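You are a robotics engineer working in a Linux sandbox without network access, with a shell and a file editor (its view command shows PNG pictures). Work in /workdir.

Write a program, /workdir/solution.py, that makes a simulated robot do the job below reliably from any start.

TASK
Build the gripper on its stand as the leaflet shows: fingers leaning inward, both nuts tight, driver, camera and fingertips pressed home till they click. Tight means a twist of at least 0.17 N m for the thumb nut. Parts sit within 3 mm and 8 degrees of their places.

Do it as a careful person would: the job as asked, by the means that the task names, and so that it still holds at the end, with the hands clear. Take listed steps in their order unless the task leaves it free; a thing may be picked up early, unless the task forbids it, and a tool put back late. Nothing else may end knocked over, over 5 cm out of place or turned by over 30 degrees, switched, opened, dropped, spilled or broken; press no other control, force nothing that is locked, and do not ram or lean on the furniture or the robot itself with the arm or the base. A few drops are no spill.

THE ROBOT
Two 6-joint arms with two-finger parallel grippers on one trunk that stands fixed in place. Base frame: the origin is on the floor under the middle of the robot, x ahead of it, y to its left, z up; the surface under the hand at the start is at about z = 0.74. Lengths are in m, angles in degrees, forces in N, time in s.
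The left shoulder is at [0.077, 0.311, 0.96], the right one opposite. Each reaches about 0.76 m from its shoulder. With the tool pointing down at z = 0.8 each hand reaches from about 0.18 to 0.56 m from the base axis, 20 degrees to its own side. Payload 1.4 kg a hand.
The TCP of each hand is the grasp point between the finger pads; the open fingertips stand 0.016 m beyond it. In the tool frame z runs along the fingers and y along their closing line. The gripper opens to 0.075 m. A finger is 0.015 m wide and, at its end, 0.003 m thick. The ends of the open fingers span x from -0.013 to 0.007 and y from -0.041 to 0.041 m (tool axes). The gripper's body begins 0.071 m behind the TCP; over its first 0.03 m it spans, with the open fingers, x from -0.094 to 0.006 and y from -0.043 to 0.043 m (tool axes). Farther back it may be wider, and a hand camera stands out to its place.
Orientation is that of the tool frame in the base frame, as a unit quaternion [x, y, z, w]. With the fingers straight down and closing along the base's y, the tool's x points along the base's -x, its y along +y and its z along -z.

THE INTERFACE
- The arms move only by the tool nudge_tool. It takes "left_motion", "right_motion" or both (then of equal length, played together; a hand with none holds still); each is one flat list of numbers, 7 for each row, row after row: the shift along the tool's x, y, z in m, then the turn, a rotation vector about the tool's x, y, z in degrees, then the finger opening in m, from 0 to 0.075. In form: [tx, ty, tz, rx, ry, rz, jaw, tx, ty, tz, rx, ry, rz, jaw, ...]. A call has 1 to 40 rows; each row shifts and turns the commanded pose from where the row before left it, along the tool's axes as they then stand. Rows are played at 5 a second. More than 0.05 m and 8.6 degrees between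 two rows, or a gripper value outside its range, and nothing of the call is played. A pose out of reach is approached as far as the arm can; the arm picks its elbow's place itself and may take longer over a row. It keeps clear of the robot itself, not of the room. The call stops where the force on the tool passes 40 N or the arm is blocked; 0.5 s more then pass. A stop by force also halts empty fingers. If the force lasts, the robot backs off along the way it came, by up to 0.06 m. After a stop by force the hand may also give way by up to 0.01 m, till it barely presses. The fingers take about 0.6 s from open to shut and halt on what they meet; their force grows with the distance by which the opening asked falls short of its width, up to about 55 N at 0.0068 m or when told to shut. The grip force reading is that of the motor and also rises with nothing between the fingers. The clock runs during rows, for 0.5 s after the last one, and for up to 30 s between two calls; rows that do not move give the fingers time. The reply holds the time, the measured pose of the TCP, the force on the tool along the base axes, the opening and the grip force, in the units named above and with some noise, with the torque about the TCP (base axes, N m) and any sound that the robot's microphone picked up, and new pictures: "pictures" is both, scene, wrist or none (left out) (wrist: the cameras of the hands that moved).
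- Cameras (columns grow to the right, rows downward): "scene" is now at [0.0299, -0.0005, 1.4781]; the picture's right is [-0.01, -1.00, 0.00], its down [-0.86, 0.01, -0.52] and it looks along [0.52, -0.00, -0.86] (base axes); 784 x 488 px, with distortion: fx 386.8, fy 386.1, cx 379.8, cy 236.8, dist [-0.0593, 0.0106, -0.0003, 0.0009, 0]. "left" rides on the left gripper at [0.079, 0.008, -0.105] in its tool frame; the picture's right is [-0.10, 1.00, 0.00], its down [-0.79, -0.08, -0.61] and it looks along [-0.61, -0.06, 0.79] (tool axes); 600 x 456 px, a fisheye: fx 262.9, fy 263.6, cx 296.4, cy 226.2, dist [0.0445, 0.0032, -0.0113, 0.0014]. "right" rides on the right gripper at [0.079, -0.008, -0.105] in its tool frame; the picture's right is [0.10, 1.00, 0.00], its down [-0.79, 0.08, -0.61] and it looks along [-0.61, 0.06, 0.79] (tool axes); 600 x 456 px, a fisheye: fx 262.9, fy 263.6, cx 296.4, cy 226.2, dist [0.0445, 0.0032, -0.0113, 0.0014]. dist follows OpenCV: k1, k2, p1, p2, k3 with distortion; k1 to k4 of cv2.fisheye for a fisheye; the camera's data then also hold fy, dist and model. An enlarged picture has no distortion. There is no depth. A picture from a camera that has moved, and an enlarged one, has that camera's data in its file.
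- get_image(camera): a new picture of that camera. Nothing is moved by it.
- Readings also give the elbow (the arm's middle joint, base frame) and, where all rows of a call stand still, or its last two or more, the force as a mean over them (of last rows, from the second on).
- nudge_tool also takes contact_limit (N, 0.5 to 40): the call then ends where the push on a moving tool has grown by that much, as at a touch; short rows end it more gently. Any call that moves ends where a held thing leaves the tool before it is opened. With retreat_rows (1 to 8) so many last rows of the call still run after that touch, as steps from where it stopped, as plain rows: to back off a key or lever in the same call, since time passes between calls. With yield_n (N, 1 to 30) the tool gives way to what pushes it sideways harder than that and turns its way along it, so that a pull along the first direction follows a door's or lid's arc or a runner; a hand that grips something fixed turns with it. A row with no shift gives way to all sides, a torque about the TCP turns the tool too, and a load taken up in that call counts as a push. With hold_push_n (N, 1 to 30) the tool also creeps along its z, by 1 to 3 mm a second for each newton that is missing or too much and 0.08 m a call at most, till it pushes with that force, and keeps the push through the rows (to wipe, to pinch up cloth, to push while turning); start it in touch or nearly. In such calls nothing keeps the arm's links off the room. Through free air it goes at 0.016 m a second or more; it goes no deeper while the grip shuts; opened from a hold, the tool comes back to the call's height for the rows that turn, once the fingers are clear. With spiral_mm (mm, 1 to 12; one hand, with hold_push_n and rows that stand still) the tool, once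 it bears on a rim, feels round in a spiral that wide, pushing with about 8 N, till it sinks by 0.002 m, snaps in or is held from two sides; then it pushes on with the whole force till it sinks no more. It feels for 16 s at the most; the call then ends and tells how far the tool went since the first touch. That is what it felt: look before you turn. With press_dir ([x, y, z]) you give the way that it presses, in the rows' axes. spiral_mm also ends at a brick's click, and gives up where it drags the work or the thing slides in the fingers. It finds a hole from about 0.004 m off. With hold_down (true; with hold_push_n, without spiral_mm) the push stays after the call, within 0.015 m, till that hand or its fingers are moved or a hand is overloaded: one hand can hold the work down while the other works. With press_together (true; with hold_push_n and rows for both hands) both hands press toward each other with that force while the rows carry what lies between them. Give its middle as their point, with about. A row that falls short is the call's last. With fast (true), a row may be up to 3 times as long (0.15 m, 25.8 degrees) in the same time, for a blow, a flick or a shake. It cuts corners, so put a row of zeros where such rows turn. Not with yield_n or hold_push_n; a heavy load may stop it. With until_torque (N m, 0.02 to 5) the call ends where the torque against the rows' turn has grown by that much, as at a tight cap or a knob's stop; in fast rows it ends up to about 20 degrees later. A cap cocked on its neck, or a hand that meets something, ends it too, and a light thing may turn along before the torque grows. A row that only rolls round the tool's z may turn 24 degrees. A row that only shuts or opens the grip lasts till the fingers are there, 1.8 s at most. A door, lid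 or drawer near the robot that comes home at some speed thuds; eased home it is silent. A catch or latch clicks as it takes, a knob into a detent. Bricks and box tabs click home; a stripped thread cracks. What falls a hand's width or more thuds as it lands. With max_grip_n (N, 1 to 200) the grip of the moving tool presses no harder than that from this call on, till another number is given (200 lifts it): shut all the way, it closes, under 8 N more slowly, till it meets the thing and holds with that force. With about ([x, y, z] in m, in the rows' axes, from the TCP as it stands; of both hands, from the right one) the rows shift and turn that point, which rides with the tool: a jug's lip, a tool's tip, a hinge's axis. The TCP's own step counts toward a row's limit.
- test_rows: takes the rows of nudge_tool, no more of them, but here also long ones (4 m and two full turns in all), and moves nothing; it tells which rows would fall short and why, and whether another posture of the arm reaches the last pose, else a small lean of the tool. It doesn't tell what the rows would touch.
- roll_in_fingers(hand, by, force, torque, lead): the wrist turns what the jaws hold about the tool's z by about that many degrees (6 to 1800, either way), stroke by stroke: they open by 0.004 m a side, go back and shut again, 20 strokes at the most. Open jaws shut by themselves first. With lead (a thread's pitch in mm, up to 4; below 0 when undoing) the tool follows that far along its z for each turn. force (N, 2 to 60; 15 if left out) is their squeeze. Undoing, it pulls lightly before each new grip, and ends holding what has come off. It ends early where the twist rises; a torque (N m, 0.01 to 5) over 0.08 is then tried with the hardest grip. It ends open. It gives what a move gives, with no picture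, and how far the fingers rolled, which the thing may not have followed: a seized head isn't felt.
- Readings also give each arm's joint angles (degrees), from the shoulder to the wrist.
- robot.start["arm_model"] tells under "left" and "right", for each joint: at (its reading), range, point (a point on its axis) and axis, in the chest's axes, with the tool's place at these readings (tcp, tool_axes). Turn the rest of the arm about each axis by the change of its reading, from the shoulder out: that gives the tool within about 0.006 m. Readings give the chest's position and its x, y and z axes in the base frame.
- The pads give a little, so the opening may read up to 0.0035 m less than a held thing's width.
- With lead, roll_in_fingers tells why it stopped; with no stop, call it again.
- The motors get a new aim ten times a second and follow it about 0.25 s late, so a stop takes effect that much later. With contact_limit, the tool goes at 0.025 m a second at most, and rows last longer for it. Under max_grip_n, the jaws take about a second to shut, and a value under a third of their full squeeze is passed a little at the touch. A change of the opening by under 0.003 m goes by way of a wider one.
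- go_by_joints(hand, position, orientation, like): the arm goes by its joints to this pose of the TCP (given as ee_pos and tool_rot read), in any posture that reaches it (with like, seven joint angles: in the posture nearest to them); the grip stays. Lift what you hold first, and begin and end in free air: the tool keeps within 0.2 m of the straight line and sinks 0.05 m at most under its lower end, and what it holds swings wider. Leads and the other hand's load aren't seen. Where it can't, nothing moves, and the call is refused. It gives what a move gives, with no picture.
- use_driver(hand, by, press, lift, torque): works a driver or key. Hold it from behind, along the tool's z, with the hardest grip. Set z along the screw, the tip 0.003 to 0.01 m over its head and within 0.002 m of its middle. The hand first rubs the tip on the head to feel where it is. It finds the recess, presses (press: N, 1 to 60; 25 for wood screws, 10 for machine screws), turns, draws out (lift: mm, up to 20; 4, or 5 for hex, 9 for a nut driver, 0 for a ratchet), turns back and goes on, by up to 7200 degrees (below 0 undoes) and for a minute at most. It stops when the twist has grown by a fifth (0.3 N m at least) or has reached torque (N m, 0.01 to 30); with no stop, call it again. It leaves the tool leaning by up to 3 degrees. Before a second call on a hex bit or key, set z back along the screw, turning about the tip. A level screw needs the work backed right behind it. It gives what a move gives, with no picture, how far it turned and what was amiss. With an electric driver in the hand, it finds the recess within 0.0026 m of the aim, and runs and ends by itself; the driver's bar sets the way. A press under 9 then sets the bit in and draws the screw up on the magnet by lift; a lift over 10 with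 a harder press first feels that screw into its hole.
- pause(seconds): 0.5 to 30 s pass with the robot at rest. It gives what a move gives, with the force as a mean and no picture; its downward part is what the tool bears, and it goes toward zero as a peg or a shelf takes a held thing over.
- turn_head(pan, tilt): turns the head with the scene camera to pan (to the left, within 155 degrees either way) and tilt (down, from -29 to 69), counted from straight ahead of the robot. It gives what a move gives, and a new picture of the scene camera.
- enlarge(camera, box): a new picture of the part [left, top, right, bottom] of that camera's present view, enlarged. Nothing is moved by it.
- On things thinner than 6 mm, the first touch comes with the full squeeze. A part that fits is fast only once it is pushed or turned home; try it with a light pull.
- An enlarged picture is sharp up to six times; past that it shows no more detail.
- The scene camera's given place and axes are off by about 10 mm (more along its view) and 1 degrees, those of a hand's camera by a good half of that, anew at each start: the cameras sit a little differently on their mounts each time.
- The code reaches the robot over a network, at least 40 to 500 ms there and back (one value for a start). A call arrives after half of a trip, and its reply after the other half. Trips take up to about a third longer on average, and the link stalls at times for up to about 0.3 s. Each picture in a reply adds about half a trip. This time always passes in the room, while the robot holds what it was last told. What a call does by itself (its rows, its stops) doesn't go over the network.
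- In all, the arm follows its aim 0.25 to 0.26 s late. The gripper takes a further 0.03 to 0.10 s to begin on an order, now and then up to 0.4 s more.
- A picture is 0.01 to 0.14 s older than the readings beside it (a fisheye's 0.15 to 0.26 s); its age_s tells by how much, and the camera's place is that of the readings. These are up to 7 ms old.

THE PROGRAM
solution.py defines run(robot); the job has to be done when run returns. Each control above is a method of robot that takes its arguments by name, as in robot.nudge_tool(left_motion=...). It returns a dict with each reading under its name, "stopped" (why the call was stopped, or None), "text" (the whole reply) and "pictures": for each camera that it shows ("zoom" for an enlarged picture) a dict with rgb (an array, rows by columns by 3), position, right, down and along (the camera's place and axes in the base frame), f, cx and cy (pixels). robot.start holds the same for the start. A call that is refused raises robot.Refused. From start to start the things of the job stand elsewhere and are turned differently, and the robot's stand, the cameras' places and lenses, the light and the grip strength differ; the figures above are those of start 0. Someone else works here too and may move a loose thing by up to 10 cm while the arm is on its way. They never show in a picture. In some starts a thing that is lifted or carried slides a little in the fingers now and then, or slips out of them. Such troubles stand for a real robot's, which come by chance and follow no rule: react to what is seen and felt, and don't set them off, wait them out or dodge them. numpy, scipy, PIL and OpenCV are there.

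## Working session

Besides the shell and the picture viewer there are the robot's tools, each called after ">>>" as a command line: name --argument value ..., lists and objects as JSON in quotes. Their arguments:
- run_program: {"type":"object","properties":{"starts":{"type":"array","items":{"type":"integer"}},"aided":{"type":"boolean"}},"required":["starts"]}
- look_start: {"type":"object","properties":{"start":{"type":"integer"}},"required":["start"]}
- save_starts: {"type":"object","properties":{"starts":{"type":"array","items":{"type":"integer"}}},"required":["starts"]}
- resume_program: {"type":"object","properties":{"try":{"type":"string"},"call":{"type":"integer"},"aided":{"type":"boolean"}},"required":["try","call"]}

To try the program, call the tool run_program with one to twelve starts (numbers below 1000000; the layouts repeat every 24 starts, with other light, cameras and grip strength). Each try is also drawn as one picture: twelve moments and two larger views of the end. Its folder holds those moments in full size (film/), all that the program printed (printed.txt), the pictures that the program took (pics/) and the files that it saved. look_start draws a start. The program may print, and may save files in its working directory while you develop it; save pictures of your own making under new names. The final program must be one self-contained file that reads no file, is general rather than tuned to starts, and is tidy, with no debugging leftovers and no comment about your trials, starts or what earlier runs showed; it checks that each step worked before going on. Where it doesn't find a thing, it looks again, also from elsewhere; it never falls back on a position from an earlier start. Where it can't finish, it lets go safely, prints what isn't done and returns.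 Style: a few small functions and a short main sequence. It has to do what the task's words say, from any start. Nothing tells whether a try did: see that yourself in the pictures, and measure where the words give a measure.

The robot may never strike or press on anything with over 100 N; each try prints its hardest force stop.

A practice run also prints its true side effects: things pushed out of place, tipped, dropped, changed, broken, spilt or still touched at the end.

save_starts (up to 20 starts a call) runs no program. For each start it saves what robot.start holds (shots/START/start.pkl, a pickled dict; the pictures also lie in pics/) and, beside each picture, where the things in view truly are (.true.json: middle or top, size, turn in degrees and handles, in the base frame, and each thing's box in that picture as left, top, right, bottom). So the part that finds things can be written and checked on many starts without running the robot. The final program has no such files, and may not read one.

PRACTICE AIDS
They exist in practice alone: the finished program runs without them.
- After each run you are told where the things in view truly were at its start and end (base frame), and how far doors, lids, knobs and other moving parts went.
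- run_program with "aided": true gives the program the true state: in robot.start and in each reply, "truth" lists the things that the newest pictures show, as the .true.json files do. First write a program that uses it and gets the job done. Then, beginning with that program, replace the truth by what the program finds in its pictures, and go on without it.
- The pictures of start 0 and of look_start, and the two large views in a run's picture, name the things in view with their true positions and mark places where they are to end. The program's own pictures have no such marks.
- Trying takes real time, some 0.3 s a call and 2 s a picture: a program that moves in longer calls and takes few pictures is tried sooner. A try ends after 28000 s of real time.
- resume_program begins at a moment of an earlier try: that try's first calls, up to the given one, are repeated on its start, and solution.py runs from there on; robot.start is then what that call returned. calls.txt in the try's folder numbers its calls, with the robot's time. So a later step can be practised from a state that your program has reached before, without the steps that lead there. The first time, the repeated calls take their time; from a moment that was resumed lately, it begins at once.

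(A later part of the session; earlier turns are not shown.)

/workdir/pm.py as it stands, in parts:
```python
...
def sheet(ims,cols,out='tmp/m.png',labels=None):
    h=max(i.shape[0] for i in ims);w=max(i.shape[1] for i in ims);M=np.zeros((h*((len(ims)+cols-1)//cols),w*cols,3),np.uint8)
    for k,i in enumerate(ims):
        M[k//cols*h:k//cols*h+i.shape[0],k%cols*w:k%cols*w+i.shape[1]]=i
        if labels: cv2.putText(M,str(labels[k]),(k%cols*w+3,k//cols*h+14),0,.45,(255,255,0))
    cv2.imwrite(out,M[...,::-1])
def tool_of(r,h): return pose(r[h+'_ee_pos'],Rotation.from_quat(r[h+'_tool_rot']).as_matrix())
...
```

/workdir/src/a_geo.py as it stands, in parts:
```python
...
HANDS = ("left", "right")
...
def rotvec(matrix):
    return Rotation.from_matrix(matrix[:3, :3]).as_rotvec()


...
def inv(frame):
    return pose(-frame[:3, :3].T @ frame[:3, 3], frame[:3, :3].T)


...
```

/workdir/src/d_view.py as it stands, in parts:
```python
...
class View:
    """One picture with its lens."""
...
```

```bash
cd /workdir && cat pm.py && cat params.json && cat exp/base.py && cat jaw.py && cat mont.py
```

```text
"""parametric models for offline measuring"""
import json,os,pickle,sys,time
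exec(open('src/a_geo.py').read());exec(open('src/b_body.py').read());PIXEL_SHIFT=0.5;exec(open('src/d_view.py').read())
np.set_printoptions(precision=2,suppress=True,linewidth=200)
VAL=json.load(open('params.json')) if os.path.exists('params.json') else {}
USED=[]
def maker(name):
    def P(k,v):
        k=name+'.'+k
        if k not in USED: USED.append(k)
        return VAL.setdefault(k,v)
    return P
def m_stand(P):
    zb,zd,zp=P('zb',9),P('zd',26),P('zp',70);by=P('by',-9);b=P('bev',0.8)
    S=[box(0,by,190,P('bw',120),0,zb,bevel=P('bbev',1)),rod(0,0,P('rdisc',36),zb,P('zdisc',17.5)),box(0,0,P('dl',150),P('dw',54),P('zd0',18),zd,bevel=b)]
    for s in(-1,1):
        S+=[box(s*P('px',66),0,P('pl',18),P('pw',30),zd,zp,bevel=b),rod(s*P('sx',66),0,P('sr',3),zp,P('sz',105)),rod(s*P('sx',66),0,P('sr',3),P('sz',105),P('sz1',106),P('st',1))]
        S+=[rod(s*P('scx',84),by+t*P('scy',49),P('scr',4),zb,zb+P('sch',1.2),P('sct',1)) for t in(-1,1)]
    zc=P('zc',36);c=P('cch',1.5)
    S+=[rod(0,0,P('cr',20),zd,zc),rod(0,0,P('ci',16.5),zd,zc-P('cchz',1.5),hole=True),rod(0,0,P('ci',16.5),zc-P('cchz',1.5),zc,-c,hole=True)]
    for n,x,y,l,w,z0,z1 in(('d',P('dx',-36),0,23,47,zd,34),('k',0,P('ky',-44),51,29,P('kz',42),50)):
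        z1=P(n+'z1',z1);il,iw=P(n+'il',l-6),P(n+'iw',w-6);c=P(n+'ch',1.2);cz=P(n+'chz',1.2)
        S+=[box(x,y,P(n+'ol',l),P(n+'ow',w),z0,z1),box(x,y,il,iw,z0,z1-cz,hole=True),box(x,y,il,iw,z1-cz,z1,-c,hole=True)]
    S+=[box(0,P('ky',-44),P('kl',52),P('kw',30),zb,P('kz',42),bevel=b)]
    return S
def m_motor(P):
    r=P('r',16);z=P('z',44);zb=P('zb',47);zc=P('zc',48)
    return [rod(0,0,r,0,P('zm',28)),rod(0,0,r-.07,P('zm',28),z,bevel=P('bev',.4)),rod(0,0,P('rb',6),z,zb),rod(0,0,P('rb',6),zb,zc,P('bt',1)),rod(0,0,P('rs',3),zc,P('zs',63)),rod(0,0,P('rs',3),P('zs',63),64,P('st',1))]
def m_channel(P):
    h=P('h',16);f=P('f',5)
    return [box(0,0,150,P('w',56),0,h,bevel=P('bev',.4)),box(0,0,P('il',110),P('iw',44),f,h,hole=True),rod(0,0,P('rc',6.5),0,f,hole=True)]+[rod(s*P('hx',66),0,P('hr',3.5),0,h,hole=True) for s in(-1,1)]
def m_cover(P):
    h=P('h',8)
    return [box(0,0,150,P('w',56),0,h),rod(0,0,P('rc',7.5),0,h,hole=True)]+[rod(s*P('hx',66),0,P('hr',3.5),0,h,hole=True) for s in(-1,1)]+[box(s*P('sx',36),0,P('sl',32),P('sw',18),0,h,hole=True) for s in(-1,1)]
def m_pinion(P):
    S=[rod(0,0,P('rr',7.6),0,P('zr',9)),rod(0,0,P('r',7),P('zr',9),P('z',21)),rod(0,0,P('r',7),P('z',21),22,P('t',1)),rod(0,0,P('ri',3.3),0,22,hole=True)]
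    for k in range(10):
        a=36*k+P('ph',0);h=P('h',9);c=P('c',1.5);r1=P('r1',11.8)
        pts=[(r,s*w,z) for r,w in((7,P('wm',1.6)),(P('rm',10),P('wm',1.4)),(r1,P('w1',.5))) for s in(-1,1) for z in(0,h-c)]+[(7,0,h),(P('r2',10.5),0,h)]
        S.append(Solid(apply(flat(0,0,0,a),pts)))
    return S
def m_slider(P):
    h=P('h',10);l=P('l',16);w=P('w',41);yb=P('yb',13.5);x0=l/2-56
    S=[box(0,0,l,w,0,h,bevel=P('bev',.5)),box(P('pgx',0),P('pgy',0),P('pl',12),P('pw',17),h,P('pz',33.5)),box(P('pgx',0),P('pgy',0),P('pl',12),P('pw',17),P('pz',33.5),P('top',35),P('pt',1.5)),
       Solid(square(x0,-l/2,yb,w/2,0)+square(x0,-l/2,yb,w/2,h),bevel=P('bev',.5))]
    for k in range(6):
        x=P('t0',-12.5)-k*P('pitch',6.283);c=P('c',1.5);yt=P('yt',9)
        S.append(Solid([(x+s*a,y,z) for y,a in((yb,P('w0',2.2)),(yt,P('w1',.6))) for s in(-1,1) for z in(P('c0',1.5),h)]))
    return S
def m_nut(P):
    return [rod(0,0,P('rc',8),0,P('zc',3)),rod(0,0,11.85,P('zc',3)+P('lo',.3),P('zr',13.5)),rod(0,0,P('rt',11.4),P('zr',13.5),P('h',14)),rod(0,0,P('ri',3.2),0,P('h',14),hole=True)]
def m_finger(P):
    zb=P('zb',20);zt=P('zt',56);x=P('x',-14);a=P('a',9);b=P('b',11);c=P('c',6);d=P('d',9)
    return [box(0,0,P('l',20),P('w',26),0,zb),Solid(square(-a,P('a1',9),-b,b,zb)+square(x-c,x+P('c1',6),-d,d,zt)),box(x,0,P('pl',8),P('pw',12),zt,P('pz',66.5)),box(x,0,P('pl',8),P('pw',12),P('pz',66.5),P('top',67.6),P('pt',1.1))]
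def m_fingertip(P):
    l,w=P('l',14.5),P('w',21)
    return [box(0,0,l,w,0,P('z',21)),Solid(square(-l/2,l/2,-w/2,w/2,P('z',21))+square(-P('a',4),P('a',4),-P('b',9),P('b',9),P('h',26)))]
def m_driver(P):
    return [box(0,0,P('l',16),40,0,P('z',28),bevel=P('bev',.8))]+[box(0,(k-2.5)*P('p',6),P('fl',13),P('fw',1.6),P('z',28),P('h',33)) for k in range(6)]
def m_camera(P):
    return [box(0,0,44,P('w',22),0,P('z',26),bevel=P('bev',.8))]+[rod(s*P('x',11),0,P('r',6),P('z',26),P('h',28.6)) for s in(-1,1)]
def build(n,step=1.3): return Body(globals()['m_'+n](maker(n)),step)
NAMES='stand motor channel cover pinion slider nut finger fingertip driver camera'.split()
def truthpose(t,B):
    n=t['name'].split()[-1];T=flat(*t['centre'],t['yaw']);T=T@pose(-B[n].middle);T[2,3]=t['foot_top_z'][0];return n,T
def draw(view,scene,zoom=1,crop=False,flip=False):
    tr=Trace(view,scene);im=view.rgb.copy()
    if len(tr.owner)==0: return im
    tr.search(scene,2.5);off,_=tr.match(scene,.8);px=tr.origin;o=np.zeros(2)
    if crop:
        lo=np.maximum(px.min(0)-15,0).astype(int);hi=(px.max(0)+15).astype(int);im=im[lo[1]:hi[1],lo[0]:hi[0]];o=lo;zoom=crop/max(im.shape[:2])
    im=cv2.resize(im,None,fx=zoom,fy=zoom,interpolation=cv2.INTER_CUBIC)
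    im=(255*(im/255.)**.75).astype(np.uint8)
    for p,e in zip(px,off):
        q=(p-o+.5)*zoom-.5;cv2.circle(im,(int(round(q[0])),int(round(q[1]))),1 if zoom>1.7 else 0,(0,255,0) if abs(e)<.8 else (255,0,0),-1)
    return im[::-1,::-1] if flip else im
def sheet(ims,cols,out='tmp/m.png',labels=None):
    h=max(i.shape[0] for i in ims);w=max(i.shape[1] for i in ims);M=np.zeros((h*((len(ims)+cols-1)//cols),w*cols,3),np.uint8)
    for k,i in enumerate(ims):
        M[k//cols*h:k//cols*h+i.shape[0],k%cols*w:k%cols*w+i.shape[1]]=i
        if labels: cv2.putText(M,str(labels[k]),(k%cols*w+3,k//cols*h+14),0,.45,(255,255,0))
    cv2.imwrite(out,M[...,::-1])
def tool_of(r,h): return pose(r[h+'_ee_pos'],Rotation.from_quat(r[h+'_tool_rot']).as_matrix())
D=np.radians(1)
def locate(view,cam,world,dp,dr,reach,sweep):
    lay=lambda x:[[(b,inv(nudged(cam,x))@T,True) for b,T in world]]
    f=Fit([view],lay,[dp]*3+[dr*D]*3,reach,sweep);return nudged(cam,f.x),f
{"stand.rdisc": 40.03266588874081, "stand.zd0": 18.30123832062122, "stand.zb": 9.61560336901838, "stand.zd": 25.40022435230939, "stand.zp": 70.17793395901725, "stand.by": -9.916263122723123, "stand.bev": 1.4568821882943985, "stand.bw": 120.26057181751762, "stand.bbev": 1.6775899322997945, "stand.zdisc": 17.91877090656796, "stand.dl": 150.43988324623461, "stand.dw": 56.55043436479489, "stand.px": 66.45041577405117, "stand.pl": 17.148332374457624, "stand.pw": 30.31525615414838, "stand.sx": 65.95576257166829, "stand.sr": 2.8957832921652296, "stand.sz": 104.92284695648064, "stand.sz1": 105.88209904883941, "stand.st": 0.9293410784499561, "stand.scx": 84.02503580538105, "stand.scy": 49.06010317474284, "stand.scr": 3.752386644957189, "stand.sch": 1.4822796712983182, "stand.sct": -0.29650161902569694, "stand.zc": 37.934652642288185, "stand.cch":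 1.4143418360724282, "stand.cr": 20.04137922645681, "stand.ci": 16.47466386385925, "stand.cchz": 1.6814502656154244, "stand.dx": -36.963755965026934, "stand.ky": -45.94652290780018, "stand.kz": 44.150088479862305, "stand.dz1": 34.85565386582652, "stand.dil": 16.97148386635583, "stand.diw": 40.85293889805123, "stand.dch": 0.8716258112189506, "stand.dchz": 1.0927404426809415, "stand.dol": 22.64625767782528, "stand.dow": 46.44522932681587, "stand.kz1": 52.883308173566085, "stand.kil": 44.752498497240744, "stand.kiw": 22.686643607186394, "stand.kch": 0.9465560920609147, "stand.kchz": 1.086297144058615, "stand.kol": 50.73115947599638, "stand.kow": 28.810524514095242, "stand.kl": 51.95781771568619, "stand.kw": 29.567417907541458, "motor.r": 15.9941086509099, "motor.z": 43.678612085510494, "motor.zb": 46.76328165598263, "motor.zc": 48.02594180547536, "motor.zm": 25.905716674607287, "motor.bev": 0.07936247749599636, "motor.rb": 5.934147578960925, "motor.bt": 0.8998202939470825, "motor.rs": 2.991289772160337, "motor.zs": 63.0093228785377, "motor.st": 0.7089105469749888, "channel.h": 15.57469470355944, "channel.f": 5.190764006279302, "channel.w": 55.59898473546767, "channel.bev": 0.6638585506953959, "channel.il": 112.39642930305317, "channel.iw": 42.26664778177705, "channel.rc": 6.633534918170207, "channel.hx": 65.99143506623368, "channel.hr": 3.5747705881992604, "cover.h": 7.892790641961897, "cover.w": 56.026923819462844, "cover.rc": 7.228874347737961, "cover.hx": 65.97086575106067, "cover.hr": 3.3783311280990724, "cover.sx": 36.49662666596012, "cover.sl": 30.861620198328936, "cover.sw": 17.419366427261515, "pinion.rr": 7.705005580609374, "pinion.zr": 9.591814758467233, "pinion.r": 6.54573352998627, "pinion.z": 20.915304496005916, "pinion.t": 0.985713096654293, "pinion.ri": 3.2369358162593747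, "pinion.ph": 18.12443448170537, "pinion.h": 9.64986463097019, "pinion.c": 2.278025089154994, "pinion.r1": 11.806196956838557, "pinion.w0": 0.8592668125131262, "pinion.rm": 9.924153447132896, "pinion.wm": 1.3360139750760138, "pinion.w1": 0.5225561544773139, "pinion.r2": 10.625242721444913, "slider.h": 9.868260926102037, "slider.l": 17.920330873870867, "slider.w": 40.68402008240019, "slider.yb": 12.41764386290413, "slider.bev": 0.6918257704896411, "slider.pgx": -0.024921433642168506, "slider.pgy": -0.004386815189941077, "slider.pl": 12.011919394978529, "slider.pw": 16.001490944895494, "slider.pz": 33.424503528843566, "slider.top": 34.98699500802942, "slider.pt": 1.4611634913978577, "slider.t0": -13.06410320050457, "slider.pitch": 6.282256016642594, "slider.c": -0.06617793949539544, "slider.yt": 8.152847945079726, "slider.w0": 2.224054915105776, "slider.w1": 0.681681024059312, "slider.c0": 1.992668144237827, "slider.w2": 0.566924327012608, "slider.y2": 12.80011774051597, "nut.rc": 7.1189994225742605, "nut.zc": 3.9950167969634043, "nut.h": 13.94647113589295, "nut.ri": 3.1837724330744597, "finger.zb": 19.581350424906628, "finger.zt": 53.93632315525895, "finger.x": -11.951619499874578, "finger.a": 8.883186491614842, "finger.b": 10.901557788959401, "finger.c": 7.058227520276614, "finger.d": 10.050995847819342, "finger.l": 21.98398489873538, "finger.a1": 10.952513891439992, "finger.c1": 6.945641192081173, "finger.pl": 8.055794543270162, "finger.pw": 14.031410787445859, "finger.pz": 65.91727919405383, "finger.top": 67.4707506441176, "finger.pt": 0.9861013265686921, "fingertip.l": 15.019556394804392, "fingertip.z": 21.870590396333657, "fingertip.a": 5.01685063095483, "fingertip.b": 8.006882891932449, "fingertip.h": 25.912761749143904, "driver.l": 16.159033768236753, "driver.z":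 28.038653882963136, "driver.bev": 1.3593950698992163, "driver.p": 5.991824550742541, "driver.fl": 13.783876503874934, "driver.fw": 1.9334872806890788, "driver.h": 32.77597209597356, "camera.w": 21.937753748341105, "camera.z": 25.861360950940234, "camera.bev": 1.6505452564202858, "camera.x": 11.981313440607591, "camera.r": 6.4777542104364745, "camera.h": 28.68457896012265, "nut.lo": 0.29501679690698906, "nut.zr": 13.47459514150931, "nut.rt": 11.358463588269837, "finger.w": 25.97784692943311, "fingertip.w": 20.97801188122773}import pickle, time
np.set_printoptions(precision=2,suppress=True,linewidth=200)
def tool_of(r,h): return pose(r[h+'_ee_pos'],Rotation.from_quat(r[h+'_tool_rot']).as_matrix())
def toolpose(p,yaw,pitch):
    return pose(p,rot(EZ*np.radians(yaw))@rot(EY*np.radians(180-pitch)))
class A0:
    def __init__(s,robot,h):
        s.robot,s.h=robot,h; s.cmd=tool_of(robot.start,h); s.jaw=0.075; s.r=robot.start
    def rows(s,T,step=0.045,turn=8,n=None):
        d,a=apart(s.cmd,T); n=n or max(1,int(np.ceil(max(d/step,a/turn))))
        out=[];prev=s.cmd
        for i in range(1,n+1):
            P=between(s.cmd,T,i/n);D=inv(prev)@P;prev=P
            out+= [*map(float,D[:3,3]),*map(float,np.degrees(rotvec(D))),s.jaw]
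        s.cmd=T
        return out
    def go(s,T,step=0.045,turn=8,n=None,tag='',**kw):
        rows=s.rows(T,step,turn,n)
        return s.play(rows,tag,**kw)
    def play(s,rows,tag='',**kw):
        s.r=r=s.robot.nudge_tool(**{s.h+'_motion':rows},**kw)
        s.show(tag)
        return r
    def show(s,tag):
        r=s.r;M=tool_of(r,s.h);T=s.cmd
        print(tag,'t',r['time'],'pos',M[:3,3]*1000,'err',(M[:3,3]-T[:3,3])*1000,np.degrees(rotvec(M@inv(T))),'dq',np.degrees(joints_of(r,s.h)-solve_joints(s.h,T)[0]),'F',r[s.h+'_ft_force'],r['stopped'])
LOG=[]
def keep(name,r):
    LOG.append((name,r))
def dump(): pickle.dump(LOG,open('log.pkl','wb'))
import sys
sys.stdout=open('out.txt','w',buffering=1)
def campose(p): return pose(p['position'],Rotation.from_matrix(np.array([p['right'],p['down'],p['along']]).T).as_matrix())
def fishpx(p,T,P):
    c=apply(inv(T),P);r=np.hypot(c[0],c[1]);th=np.arctan2(r,c[2]);k=p['dist']
    d=th*(1+k[0]*th**2+k[1]*th**4+k[2]*th**6+k[3]*th**8)
    return np.array([p['cx']+p['f']*d*c[0]/r,p['cy']+p['fy']*d*c[1]/r])
def jgo(A,T,**kw):
    q0=solve_joints(A.h,A.cmd)[0];q1=solve_joints(A.h,T)[0]
    n=max(1,int(np.ceil(np.degrees(np.abs(q1-q0).max())/5)))
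    rows=[]
    for i in range(1,n+1):
        rows+=A.rows(links(A.h,q0+(q1-q0)*i/n)[-1])
    while len(rows)>280: A.play(rows[:280]);rows=rows[280:]
    return A.play(rows,**kw)
def jabs(A,T):
    A.r=A.robot.go_by_joints(hand=A.h,position=[float(v) for v in T[:3,3]],orientation=[float(v) for v in Rotation.from_matrix(T[:3,:3]).as_quat()]);A.cmd=T;A.show('abs');return A.r
def zoomat(robot,cam,p,P,half):
    T=campose(p)
    if cam=='scene':
        uv=cv2.projectPoints(apply(inv(T),P)[None],np.zeros(3),np.zeros(3),np.array([[p['f'],0,p['cx']],[0,p['fy'],p['cy']],[0,0,1]]),p['dist'])[0].ravel();k=1.6
    else: uv=fishpx(p,T,P);k=1
    H,W=p['rgb'].shape[:2];w=p['f']*half/norm(P-T[:3,3])
    box=[int(np.clip(uv[0]-w*k,0,W-20)),int(np.clip(uv[1]-w,0,H-20)),int(np.clip(uv[0]+w*k,20,W)),int(np.clip(uv[1]+w,20,H))]
    r=robot.enlarge(camera=cam,box=box);r['box']=box;r['hand']=cam;return r
exec(open('pm.py').read())
G=pickle.load(open('tmp/G3.pkl','rb'));L=pickle.load(open('runs/007_start3/log.pkl','rb'))
X0=inv(tool_of(L[57][1],'left'))@View(G[0][2]).told
J=json.load(open('jaw.json')) if os.path.exists('jaw.json') else dict(f0=5,b0=-5,t0=2.5,z1=2,f1=6,b1=-13,t1=5.5,u1=4,z2=-50,f2=6,b2=-46,t2=19,u2=12,i2=1,z3=-68,t3=20,b3=-65,i0=0,i1=0,cx=0,cy=0,cz=0,rx=0,ry=0,rz=0)
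def finger(J,s):
    def sec(z,f,b,t,u,i): return [(f,s*i,z),(f,s*t,z),(b,s*i,z),(b,s*u,z)]
    a,b,c,d=sec(16,J['f0'],J['b0'],J['t0'],J['t0'],J['i0']),sec(J['z1'],J['f1'],J['b1'],J['t1'],J['u1'],J['i1']),sec(J['z2'],J['f2'],J['b2'],J['t2'],J['u2'],J['i2']),sec(J['z3'],J['f2'],J['b3'],J['t3'],J['u2'],J['i2'])
    return Body([Solid(a+b),Solid(b+c),Solid(c+d,drawn=False)],1.0)
def Xof(J): return nudged(X0,np.r_[np.array([J['cx'],J['cy'],J['cz']])/1000,np.array([J['rx'],J['ry'],J['rz']])*D])
def scenes(J):
    F=[finger(J,s) for s in(1,-1)];out=[]
    for k,g in enumerate(G):
        tool=G[k//5*5][3]@inv(Xof(J))
        out.append([(f,inv(g[3])@tool@pose((0,s*g[4]/2,0)),True) for f,s in zip(F,(1,-1))])
    return out
V=[View(g[2]) for g in G]
if __name__=='__main__':
    S=scenes(J)
    print([g[4] for g in G[::5]])
    sheet([draw(V[k],S[k],flip=True) for k in(0,6,11,4,19,34)],3)
import sys
from PIL import Image, ImageDraw
def mont(files,out,cols,scale=1.0,crop=None):
    ims=[Image.open(f).convert('RGB') for f in files]
    if crop: ims=[i.crop(crop) for i in ims]
    ims=[i.resize((int(i.width*scale),int(i.height*scale)),Image.LANCZOS) for i in ims]
    w=max(i.width for i in ims);h=max(i.height for i in ims)
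    rows=(len(ims)+cols-1)//cols
    M=Image.new('RGB',(w*cols,h*rows))
    d=ImageDraw.Draw(M)
    for k,i in enumerate(ims):
        M.paste(i,((k%cols)*w,(k//cols)*h)); d.text(((k%cols)*w+2,(k//cols)*h+2),files[k][-28:],fill=(255,255,0))
    M.save(out)
if __name__=='__main__':
    mont(sys.argv[4:],sys.argv[1],int(sys.argv[2]),float(sys.argv[3]))
```

View /workdir/start0/pics/000_scene.png

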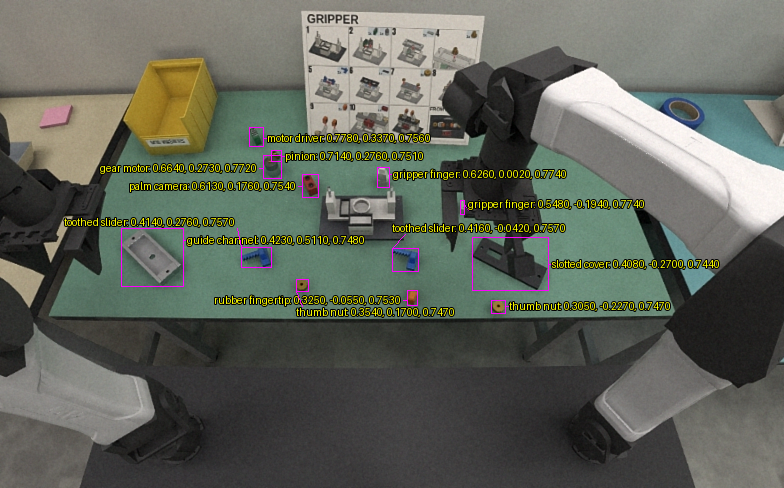

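View /workdir/tmp/m.png

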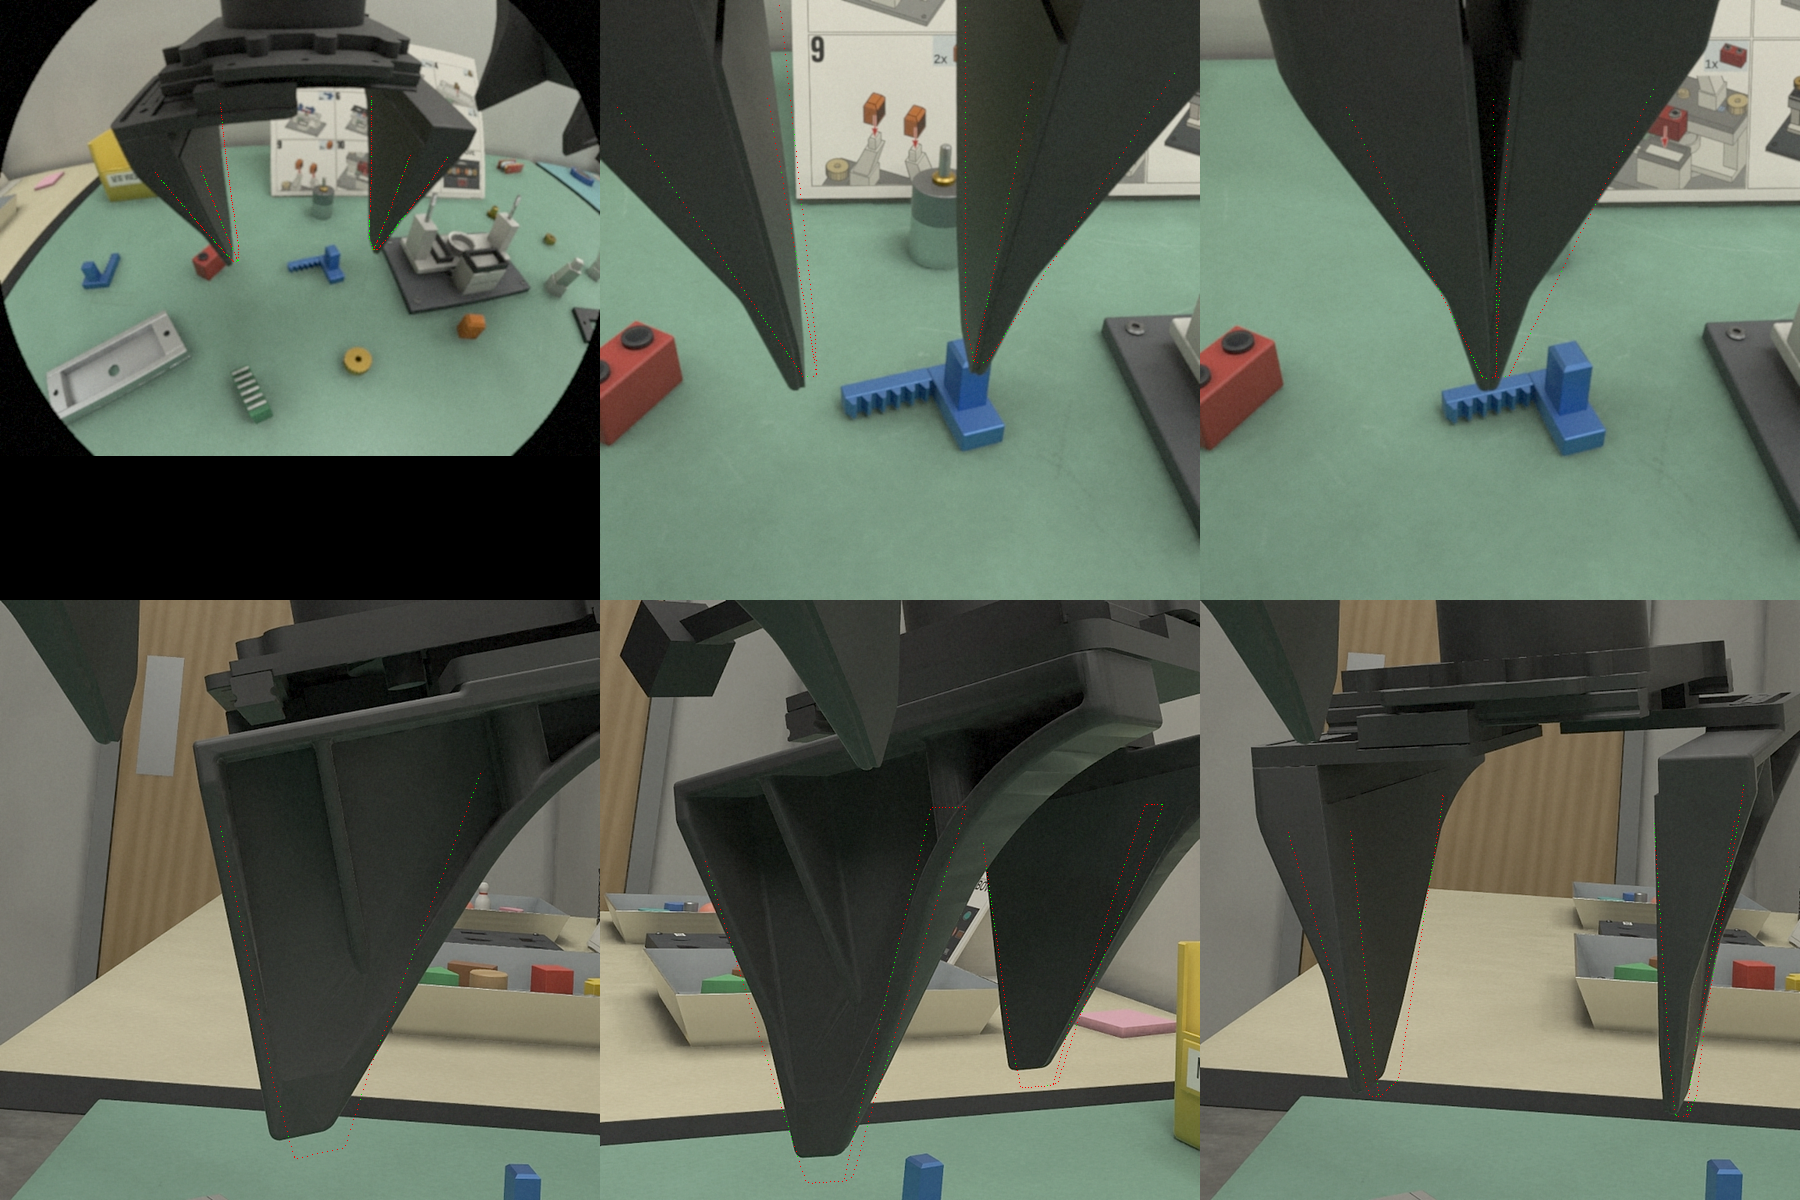

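```bash
cd /workdir && cat ba.py t4.py reloc.py exp/e3.py && ls runs/007_start3 runs/007_start3/pics | head -40 && ls shots/0 shots/0/pics && cat shots/0/pics/*scene*.true.json | head -60
```

```text
exec(open('pm.py').read())
import scipy.sparse as sp
files=['tmp/obs7.pkl','tmp/obs3.pkl']
data=[list(pickle.load(open(f,'rb'))) for f in files]
views=[[View(o[2]) for o in d[1]] for d in data]
def derivs(n):
    b=build(n);keys=[k for k in USED if k.startswith(n+'.')];out={}
    keepmask=[]
    orig=Body.true_edges
    def rec(s,*a): keepmask.append(orig(s,*a));return keepmask[0]
    Body.true_edges=rec;build(n);Body.true_edges=lambda s,*a:keepmask[0]
    for k in keys:
        VAL[k]+=1e-4
        try:
            c=build(n)
            if np.abs(c.points-b.points).max()<1e-5: out[k]=c
            else: print('jump',k)
        except Exception as e: print('skip',k)
        VAL[k]-=1e-4
    Body.true_edges=orig
    return b,out
for reach in map(float,sys.argv[1:]):
    t=time.time();BD={n:derivs(n) for n in NAMES};keys=[k for n in NAMES for k in BD[n][1]];col={k:i for i,k in enumerate(keys)};sig=[1.0]*len(keys)
    def alloc(k,s):
        if k not in col: col[k]=len(sig);sig.extend(s)
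        return col[k]
    I=[];J=[];V=[];PL=[];STR=[];nrow=0
    for di,(W,obs,_) in enumerate(data):
        for o,v in zip(obs,views[di]):
            cam=o[3];sc=lambda cam,W:[(BD[n][0],inv(cam)@T,True) for n,T in W]
            scene=sc(cam,W);tr=Trace(v,scene)
            if len(tr.owner)<30: continue
            tr.search(scene,reach);N=len(tr.owner);rows=nrow+np.arange(N);nrow+=N;PL.append(tr.place);STR.append(tr.strength)
            def add(c,vals,m=slice(None)): I.append(rows[m]);J.append(np.full(len(vals),c));V.append(vals)
            c0=alloc(('cam',di,'s' if o[1][0]=='s' else o[0]),[.003]*3+[.01]*3)
            for k in range(6): add(c0+k,tr.moved(sc(nudged(cam,np.eye(6)[k]*1e-6),W))*1e6)
            if o[1][0]=='s':
                c0=alloc(('sh',di,o[0]),[.3,.3])
                for k in range(2): add(c0+k,tr.normal[:,k])
            for idx,numbers,points,along in tr.pieces:
                if not len(numbers): continue
                m=tr.owner==idx;n,T=W[idx];F=inv(cam)@T
                mv=lambda P:((v.project(P)-tr.origin[m])*tr.normal[m]).sum(1)
                c0=alloc(('obj',di,idx),[.0005,.0005,3.])
                for k in range(3):
                    e=np.eye(3)[k]*1e-6;add(c0+k,mv(apply(F@flat(e[0],e[1],0,e[2]),points))*1e6,m)
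                for k,c in BD[n][1].items():
                    nn,pp=c.edges_from(inv(F)[:3,3]);pp=pp[np.clip(np.searchsorted(nn,numbers),0,len(nn)-1)]
                    d=mv(apply(F,pp))*1e4;d[np.abs(d)>200]=0
                    add(col[k],d,m)
    sig=np.array(sig);A=sp.csr_matrix((np.concatenate(V),(np.concatenate(I),np.concatenate(J))),shape=(nrow,len(sig)));A.eliminate_zeros();A=A@sp.diags(sig)
    PL=np.vstack(PL);STR=np.vstack(STR);x=np.zeros(len(sig))
    for it in range(8):
        off=PL-(A@x)[:,None];w=STR/(STR+4)*np.exp(-.5*np.minimum(off/(reach/2.5),30)**2);b=w.argmax(1);off=off[np.arange(nrow),b];w=w[np.arange(nrow),b]
        H=(A.T@sp.diags(w/reach**2)@A).toarray()+np.eye(len(sig));x+=np.linalg.solve(H,A.T@(w*off/reach**2)-x)
    sd=np.sqrt(np.diag(np.linalg.inv(H)));x*=sig
    print(reach,nrow,'agree',(np.abs(off)<.8).mean().round(3),round(time.time()-t))
    for k in keys: VAL[k]+=x[col[k]]
    for di,d in enumerate(data):
        for i,(n,T) in enumerate(d[0]):
            if ('obj',di,i) in col: e=x[col['obj',di,i]:];d[0][i]=(n,T@flat(e[0],e[1],0,e[2]))
        for i,o in enumerate(d[1]):
            k=('cam',di,'s' if o[1][0]=='s' else o[0])
            if k in col: d[1][i]=(*o[:3],nudged(o[3],x[col[k]:]))
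for n in NAMES: print(n,' '.join(f"{k.split('.')[1]}={VAL[k]:.2f}"+('?' if sd[col[k]]>.15 else '') for k in keys if k.startswith(n+'.')))
json.dump(VAL,open('params.json','w'))
for f,d in zip(files,data): pickle.dump(d,open(f,'wb'))
exec(open('pm.py').read())
from scipy.optimize import least_squares
def grav(h,q):
    F=links(h,q);ax=[2,1,1,1,2,0]
    ms=[(1,(0,0,.13),1.3),(2,(.12,0,.05),1.0),(3,(.06,0,.04),.47),(4,(.03,0,0),.4),(5,(.09,0,0),.7)]
    return np.array([sum(np.cross(apply(F[k],c)-F[j][:3,3],[0,0,-9.81*m])@F[j][:3,ax[j]] for k,c,m in ms if k>=j) for j in range(6)])
W,obs,arm=pickle.load(open(sys.argv[1],'rb'))
for h in HANDS:
    A=[a for a in arm if a[0]==h]
    if len(A)<5: continue
    print('fk err',np.abs([np.r_[(links(h,a[1])[-1]-a[2])[:3,3]*1000,rotvec(inv(a[2])@links(h,a[1])[-1])/D] for a in A]).max(0),np.mean([(inv(a[2])@links(h,a[1])[-1])[:3,3]*1000 for a in A],0))
    Xs=[inv(a[2])@a[3] for a in A];X=pose(np.mean([x[:3,3] for x in Xs],0),Rotation.from_matrix([x[:3,:3] for x in Xs]).mean().as_matrix())
    Q=[solve_joints(h,a[3]@inv(X))[0] for a in A];G=[grav(h,q) for q in Q]
    for mode in(0,1,2):
        def res(p,raw=False):
            out=[]
            for a,q,g in zip(A,Q,G):
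                T=nudged(links(h,q+p[:6]*D+(mode>0)*p[12:18]*D*g+(mode>1)*p[18:24]*D*np.tanh(g/.02))[-1]@X,np.r_[p[6:9]/1000,p[9:12]*D])
                if raw: out.append((solve_joints(h,a[4]@inv(nudged(X,np.r_[p[6:9]/1000,p[9:12]*D])))[0]-solve_joints(h,T@inv(nudged(X,np.r_[p[6:9]/1000,p[9:12]*D])))[0])/D)
                else: out.append(np.r_[(a[4]-T)[:3,3]*1000,rotvec(a[4]@inv(T))/D*4])
            return np.array(out) if raw else np.r_[np.ravel(out),p/np.r_[[2]*6,[5]*3,[.7]*3,[1]*12]]
        s=least_squares(res,np.zeros(24),loss='soft_l1');p=s.x
        print(h,mode,'rms',s.fun[:-24].reshape(-1,6).std(0),'off',p[:6],'cam',p[6:12],'comp',p[12:18],'bl',p[18:])
    print(np.hstack([res(p,True),G])[:14])
exec(open('pm.py').read())
B={n:build(n) for n in NAMES}
for s in(7,3):
    W,obs,arm=pickle.load(open(f'tmp/obs{s}.pkl','rb'));out=[]
    for o in obs:
        if o[1][0]=='z':
            v=View(o[2]);w=[(B[n],T) for n,T in W]
            c,f=max([locate(v,o[3],w,.001,.5,8,sw) for sw in(0,25)],key=lambda a:a[1].quality);o=(*o[:3],c);print(o[0],o[1],round(f.quality,2),end='; ')
        out.append(o)
    pickle.dump((W,out,arm),open(f'tmp/obs{s}.pkl','wb'))
def run(robot):
    try: run2(robot)
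    finally: dump()
def run2(robot):
    arms={h:A0(robot,h) for h in HANDS}
    home={'left':toolpose([0.12,0.55,1.0],75,0),'right':toolpose([0.12,-0.55,1.0],-75,0)}
    for h in HANDS: jgo(arms[h],home[h])
    keep('start',robot.start)
    r=robot.get_image(camera='scene');keep('scene',r)
    truth=r['truth'];sp=r['pictures']['scene']
    S=np.array([0.44,-0.05,0.78])
    for t in truth:
        if t['name']!='leaflet': keep('s_'+t['name'].split()[-1],zoomat(robot,'scene',sp,np.array(t['centre']),.08))
    keep('s_stand',zoomat(robot,'scene',sp,S,.11))
    for h in HANDS:
        A=arms[h];X=inv(tool_of(robot.start,h))@campose(robot.start['pictures'][h])
        for t in truth:
            name=t['name'].split()[-1];P=np.array(t['centre'])
            if name not in('fingertip','nut','motor','finger','pinion') or (P[1]>-0.02)!=(h=='left'): continue
            v=P-ARM_BASE[h];az0=np.degrees(np.arctan2(v[1],v[0]))
            for daz,el,d in [(0,30,.18),(60,40,.16),(-60,40,.16),(0,85,.19)]:
                az=az0+daz
                for pitch in (52-el+22,52-el+30,52-el+36):
                    C=P-d*np.array([np.cos(np.radians(az))*np.cos(np.radians(el)),np.sin(np.radians(az))*np.cos(np.radians(el)),-np.sin(np.radians(el))])
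                    T=toolpose([0,0,0],az,pitch);T[:3,3]=C-T[:3,:3]@X[:3,3]
                    def clear(p): return p[0]>.22 and p[2]>(0.89 if norm((p-S)[:2])<0.13 else 0.832)
                    if solve_joints(h,T)[1]>4 and clear(T[:3,3]) and clear(C): break
                else: continue
                U=shifted(T,[0,0,max(0,0.92-min(T[2,3],(T@X)[2,3]))])
                while solve_joints(h,U)[1]<3: U=shifted(U,-0.003*unit(U[:3,3]+[0,0,.2]-ARM_BASE[h]))
                try:
                    jabs(A,U);jabs(A,T)
                    r=A.go(T,n=4,pictures='wrist');keep('f_'+name,r)
                    keep('z_'+name,zoomat(robot,h,r['pictures'][h],P,norm(t['size'])/2+.014));jabs(A,U)
                except robot.Refused as e: print('refused',e)
        jabs(A,home[h])
    A,O=arms['left'],arms['right']
    for yaw,opos,oyaw,op in ((0,[.40,-.02,.95],90,60),(-60,[.36,-.02,.95],60,60),(70,[.40,-.02,.95],90,60)):
        try:
            jabs(A,toolpose([.38,.12,.88],yaw,10));jabs(O,toolpose(opos,oyaw,op))
        except robot.Refused as e: print('refused',e);continue
        for jaw in (.075,.03,0.0):
            A.jaw=jaw;r=A.go(A.cmd,n=6,pictures='wrist');keep('g_own',r)
            P=A.cmd[:3,3]
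            keep('g_ownz',zoomat(robot,'left',r['pictures']['left'],P,.05))
            keep('g_scene',zoomat(robot,'scene',sp,P+[0,0,.06],.12))
            r=robot.get_image(camera='right');keep('g_other',r)
            keep('g_otherz',zoomat(robot,'right',r['pictures']['right'],P+[0,0,.03],.07))
        jabs(O,toolpose([.38,-.2,1.0],30,20))
runs/007_start3:
calls.txt
film
film.png
log.pkl
out.txt
pics
printed.txt
solution.py

runs/007_start3/pics:
000_left.json
000_left.png
000_right.json
000_right.png
000_scene.json
000_scene.png
004_scene.json
004_scene.png
005_zoom.json
005_zoom.png
006_zoom.json
006_zoom.png
007_zoom.json
007_zoom.png
008_zoom.json
008_zoom.png
009_zoom.json
009_zoom.png
010_zoom.json
010_zoom.png
011_zoom.json
011_zoom.png
012_zoom.json
012_zoom.png
014_zoom.json
014_zoom.png
015_zoom.json
015_zoom.png
016_zoom.json
shots/0:
pics
start.pkl

shots/0/pics:
000_left.json
000_left.png
000_left.true.json
000_right.json
000_right.png
000_right.true.json
000_scene.json
000_scene.png
000_scene.true.json
{"time_s": 0.0, "things": [{"name": "gear motor", "centre": [0.664, 0.273, 0.772], "size": [0.032, 0.032, 0.064], "yaw": 158.0, "tilt": 0, "foot_top_z": [0.74, 0.804], "box": [263, 155, 281, 178]}, {"name": "guide channel", "centre": [0.423, 0.511, 0.748], "size": [0.15, 0.056, 0.016], "yaw": -128.0, "tilt": 0, "foot_top_z": [0.74, 0.756], "box": [121, 228, 183, 286]}, {"name": "pinion", "centre": [0.714, 0.276, 0.751], "size": [0.023, 0.024, 0.022], "yaw": 86.0, "tilt": 0, "foot_top_z": [0.74, 0.762], "box": [271, 150, 281, 161]}, {"name": "slotted cover", "centre": [0.408, -0.27, 0.744], "size": [0.15, 0.056, 0.008], "yaw": -122.0, "tilt": 0, "foot_top_z": [0.74, 0.748], "box": [472, 237, 548, 290]}, {"name": "toothed slider", "centre": [0.416, -0.042, 0.757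], "size": [0.056, 0.041, 0.035], "yaw": -105.0, "tilt": 0, "foot_top_z": [0.74, 0.775], "box": [392, 248, 418, 271]}, {"name": "gripper finger", "centre": [0.626, 0.002, 0.774], "size": [0.03, 0.026, 0.068], "yaw": -11.0, "tilt": 0, "foot_top_z": [0.74, 0.807], "box": [377, 167, 389, 187]}, {"name": "toothed slider", "centre": [0.414, 0.276, 0.757], "size": [0.056, 0.041, 0.035], "yaw": -69.0, "tilt": 0, "foot_top_z": [0.74, 0.775], "box": [241, 247, 271, 267]}, {"name": "gripper finger", "centre": [0.548, -0.194, 0.774], "size": [0.03, 0.026, 0.068], "yaw": 81.0, "tilt": 0, "foot_top_z": [0.74, 0.807], "box": [460, 200, 464, 214]}, {"name": "motor driver", "centre": [0.778, 0.337, 0.756], "size": [0.016, 0.04, 0.033], "yaw": -62.0, "tilt": 0, "foot_top_z": [0.74, 0.773], "box": [249, 127, 263, 146]}, {"name": "thumb nut", "centre": [0.305, -0.227, 0.747], "size": [0.024, 0.024, 0.014], "yaw": -98.0, "tilt": 0, "foot_top_z": [0.74, 0.754], "box": [491, 300, 505, 313]}, {"name": "rubber fingertip", "centre": [0.325, -0.055, 0.753], "size": [0.015, 0.021, 0.026], "yaw": -108.0, "tilt": 0, "foot_top_z": [0.74, 0.766], "box": [407, 290, 417, 305]}, {"name": "thumb nut", "centre": [0.354, 0.17, 0.747], "size": [0.024, 0.024, 0.014], "yaw": 103.0, "tilt": 0, "foot_top_z": [0.74, 0.754], "box": [296, 279, 308, 291]}, {"name": "rubber fingertip", "centre": [0.474, -0.152, 0.753], "size": [0.015, 0.021, 0.026], "yaw": -136.0, "tilt": 0, "foot_top_z": [0.74, 0.766]}, {"name": "palm camera", "centre": [0.613, 0.176, 0.754], "size": [0.044, 0.022, 0.029], "yaw": 26.0, "tilt": 0, "foot_top_z": [0.74, 0.769], "box": [302, 174, 318, 197]}]}
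```

```bash
cd /workdir && cat > t5.py <<'EOF'
exec(open('pm.py').read())
ims=[]
for s in range(6):
    r=pickle.load(open(f'shots/{s}/start.pkl','rb'))
    for h in HANDS:
        v=View(r['pictures'][h]);X=inv(tool_of(r,h))@v.told
        print(s,h,X[:3,3]*1000,rotvec(X)/D,r[h+'_width'])
        ims.append(np.ascontiguousarray(v.rgb[::-1,::-1][60:300,100:500]))
sheet(ims,4)
EOF
python t5.py
```

```text
0 left [  78.64    6.53 -105.05] [-28.4  -31.46  91.71] 0.0749
0 right [  79.15   -7.62 -105.38] [-30.57 -27.69  81.04] 0.0749
1 left [  80.07    9.11 -104.89] [-28.5  -31.41  91.76] 0.075
1 right [  79.03   -8.04 -105.54] [-30.57 -27.81  81.13] 0.075
2 left [  80.95    8.07 -105.16] [-28.35 -31.35  91.75] 0.0751
2 right [  79.02   -7.88 -105.26] [-30.65 -27.68  81.05] 0.0751
3 left [  80.14    8.57 -105.1 ] [-28.54 -31.29  91.73] 0.075
3 right [  79.41   -7.91 -105.27] [-30.69 -27.63  81.04] 0.075
4 left [  78.32    6.52 -104.49] [-28.37 -31.37  91.83] 0.0752
4 right [  78.97   -7.57 -105.23] [-30.51 -27.61  81.05] 0.0752
5 left [  77.93    7.02 -104.98] [-28.39 -31.5   91.74] 0.0749
5 right [  79.07   -7.87 -105.09] [-30.47 -27.77  81.07] 0.0749
```

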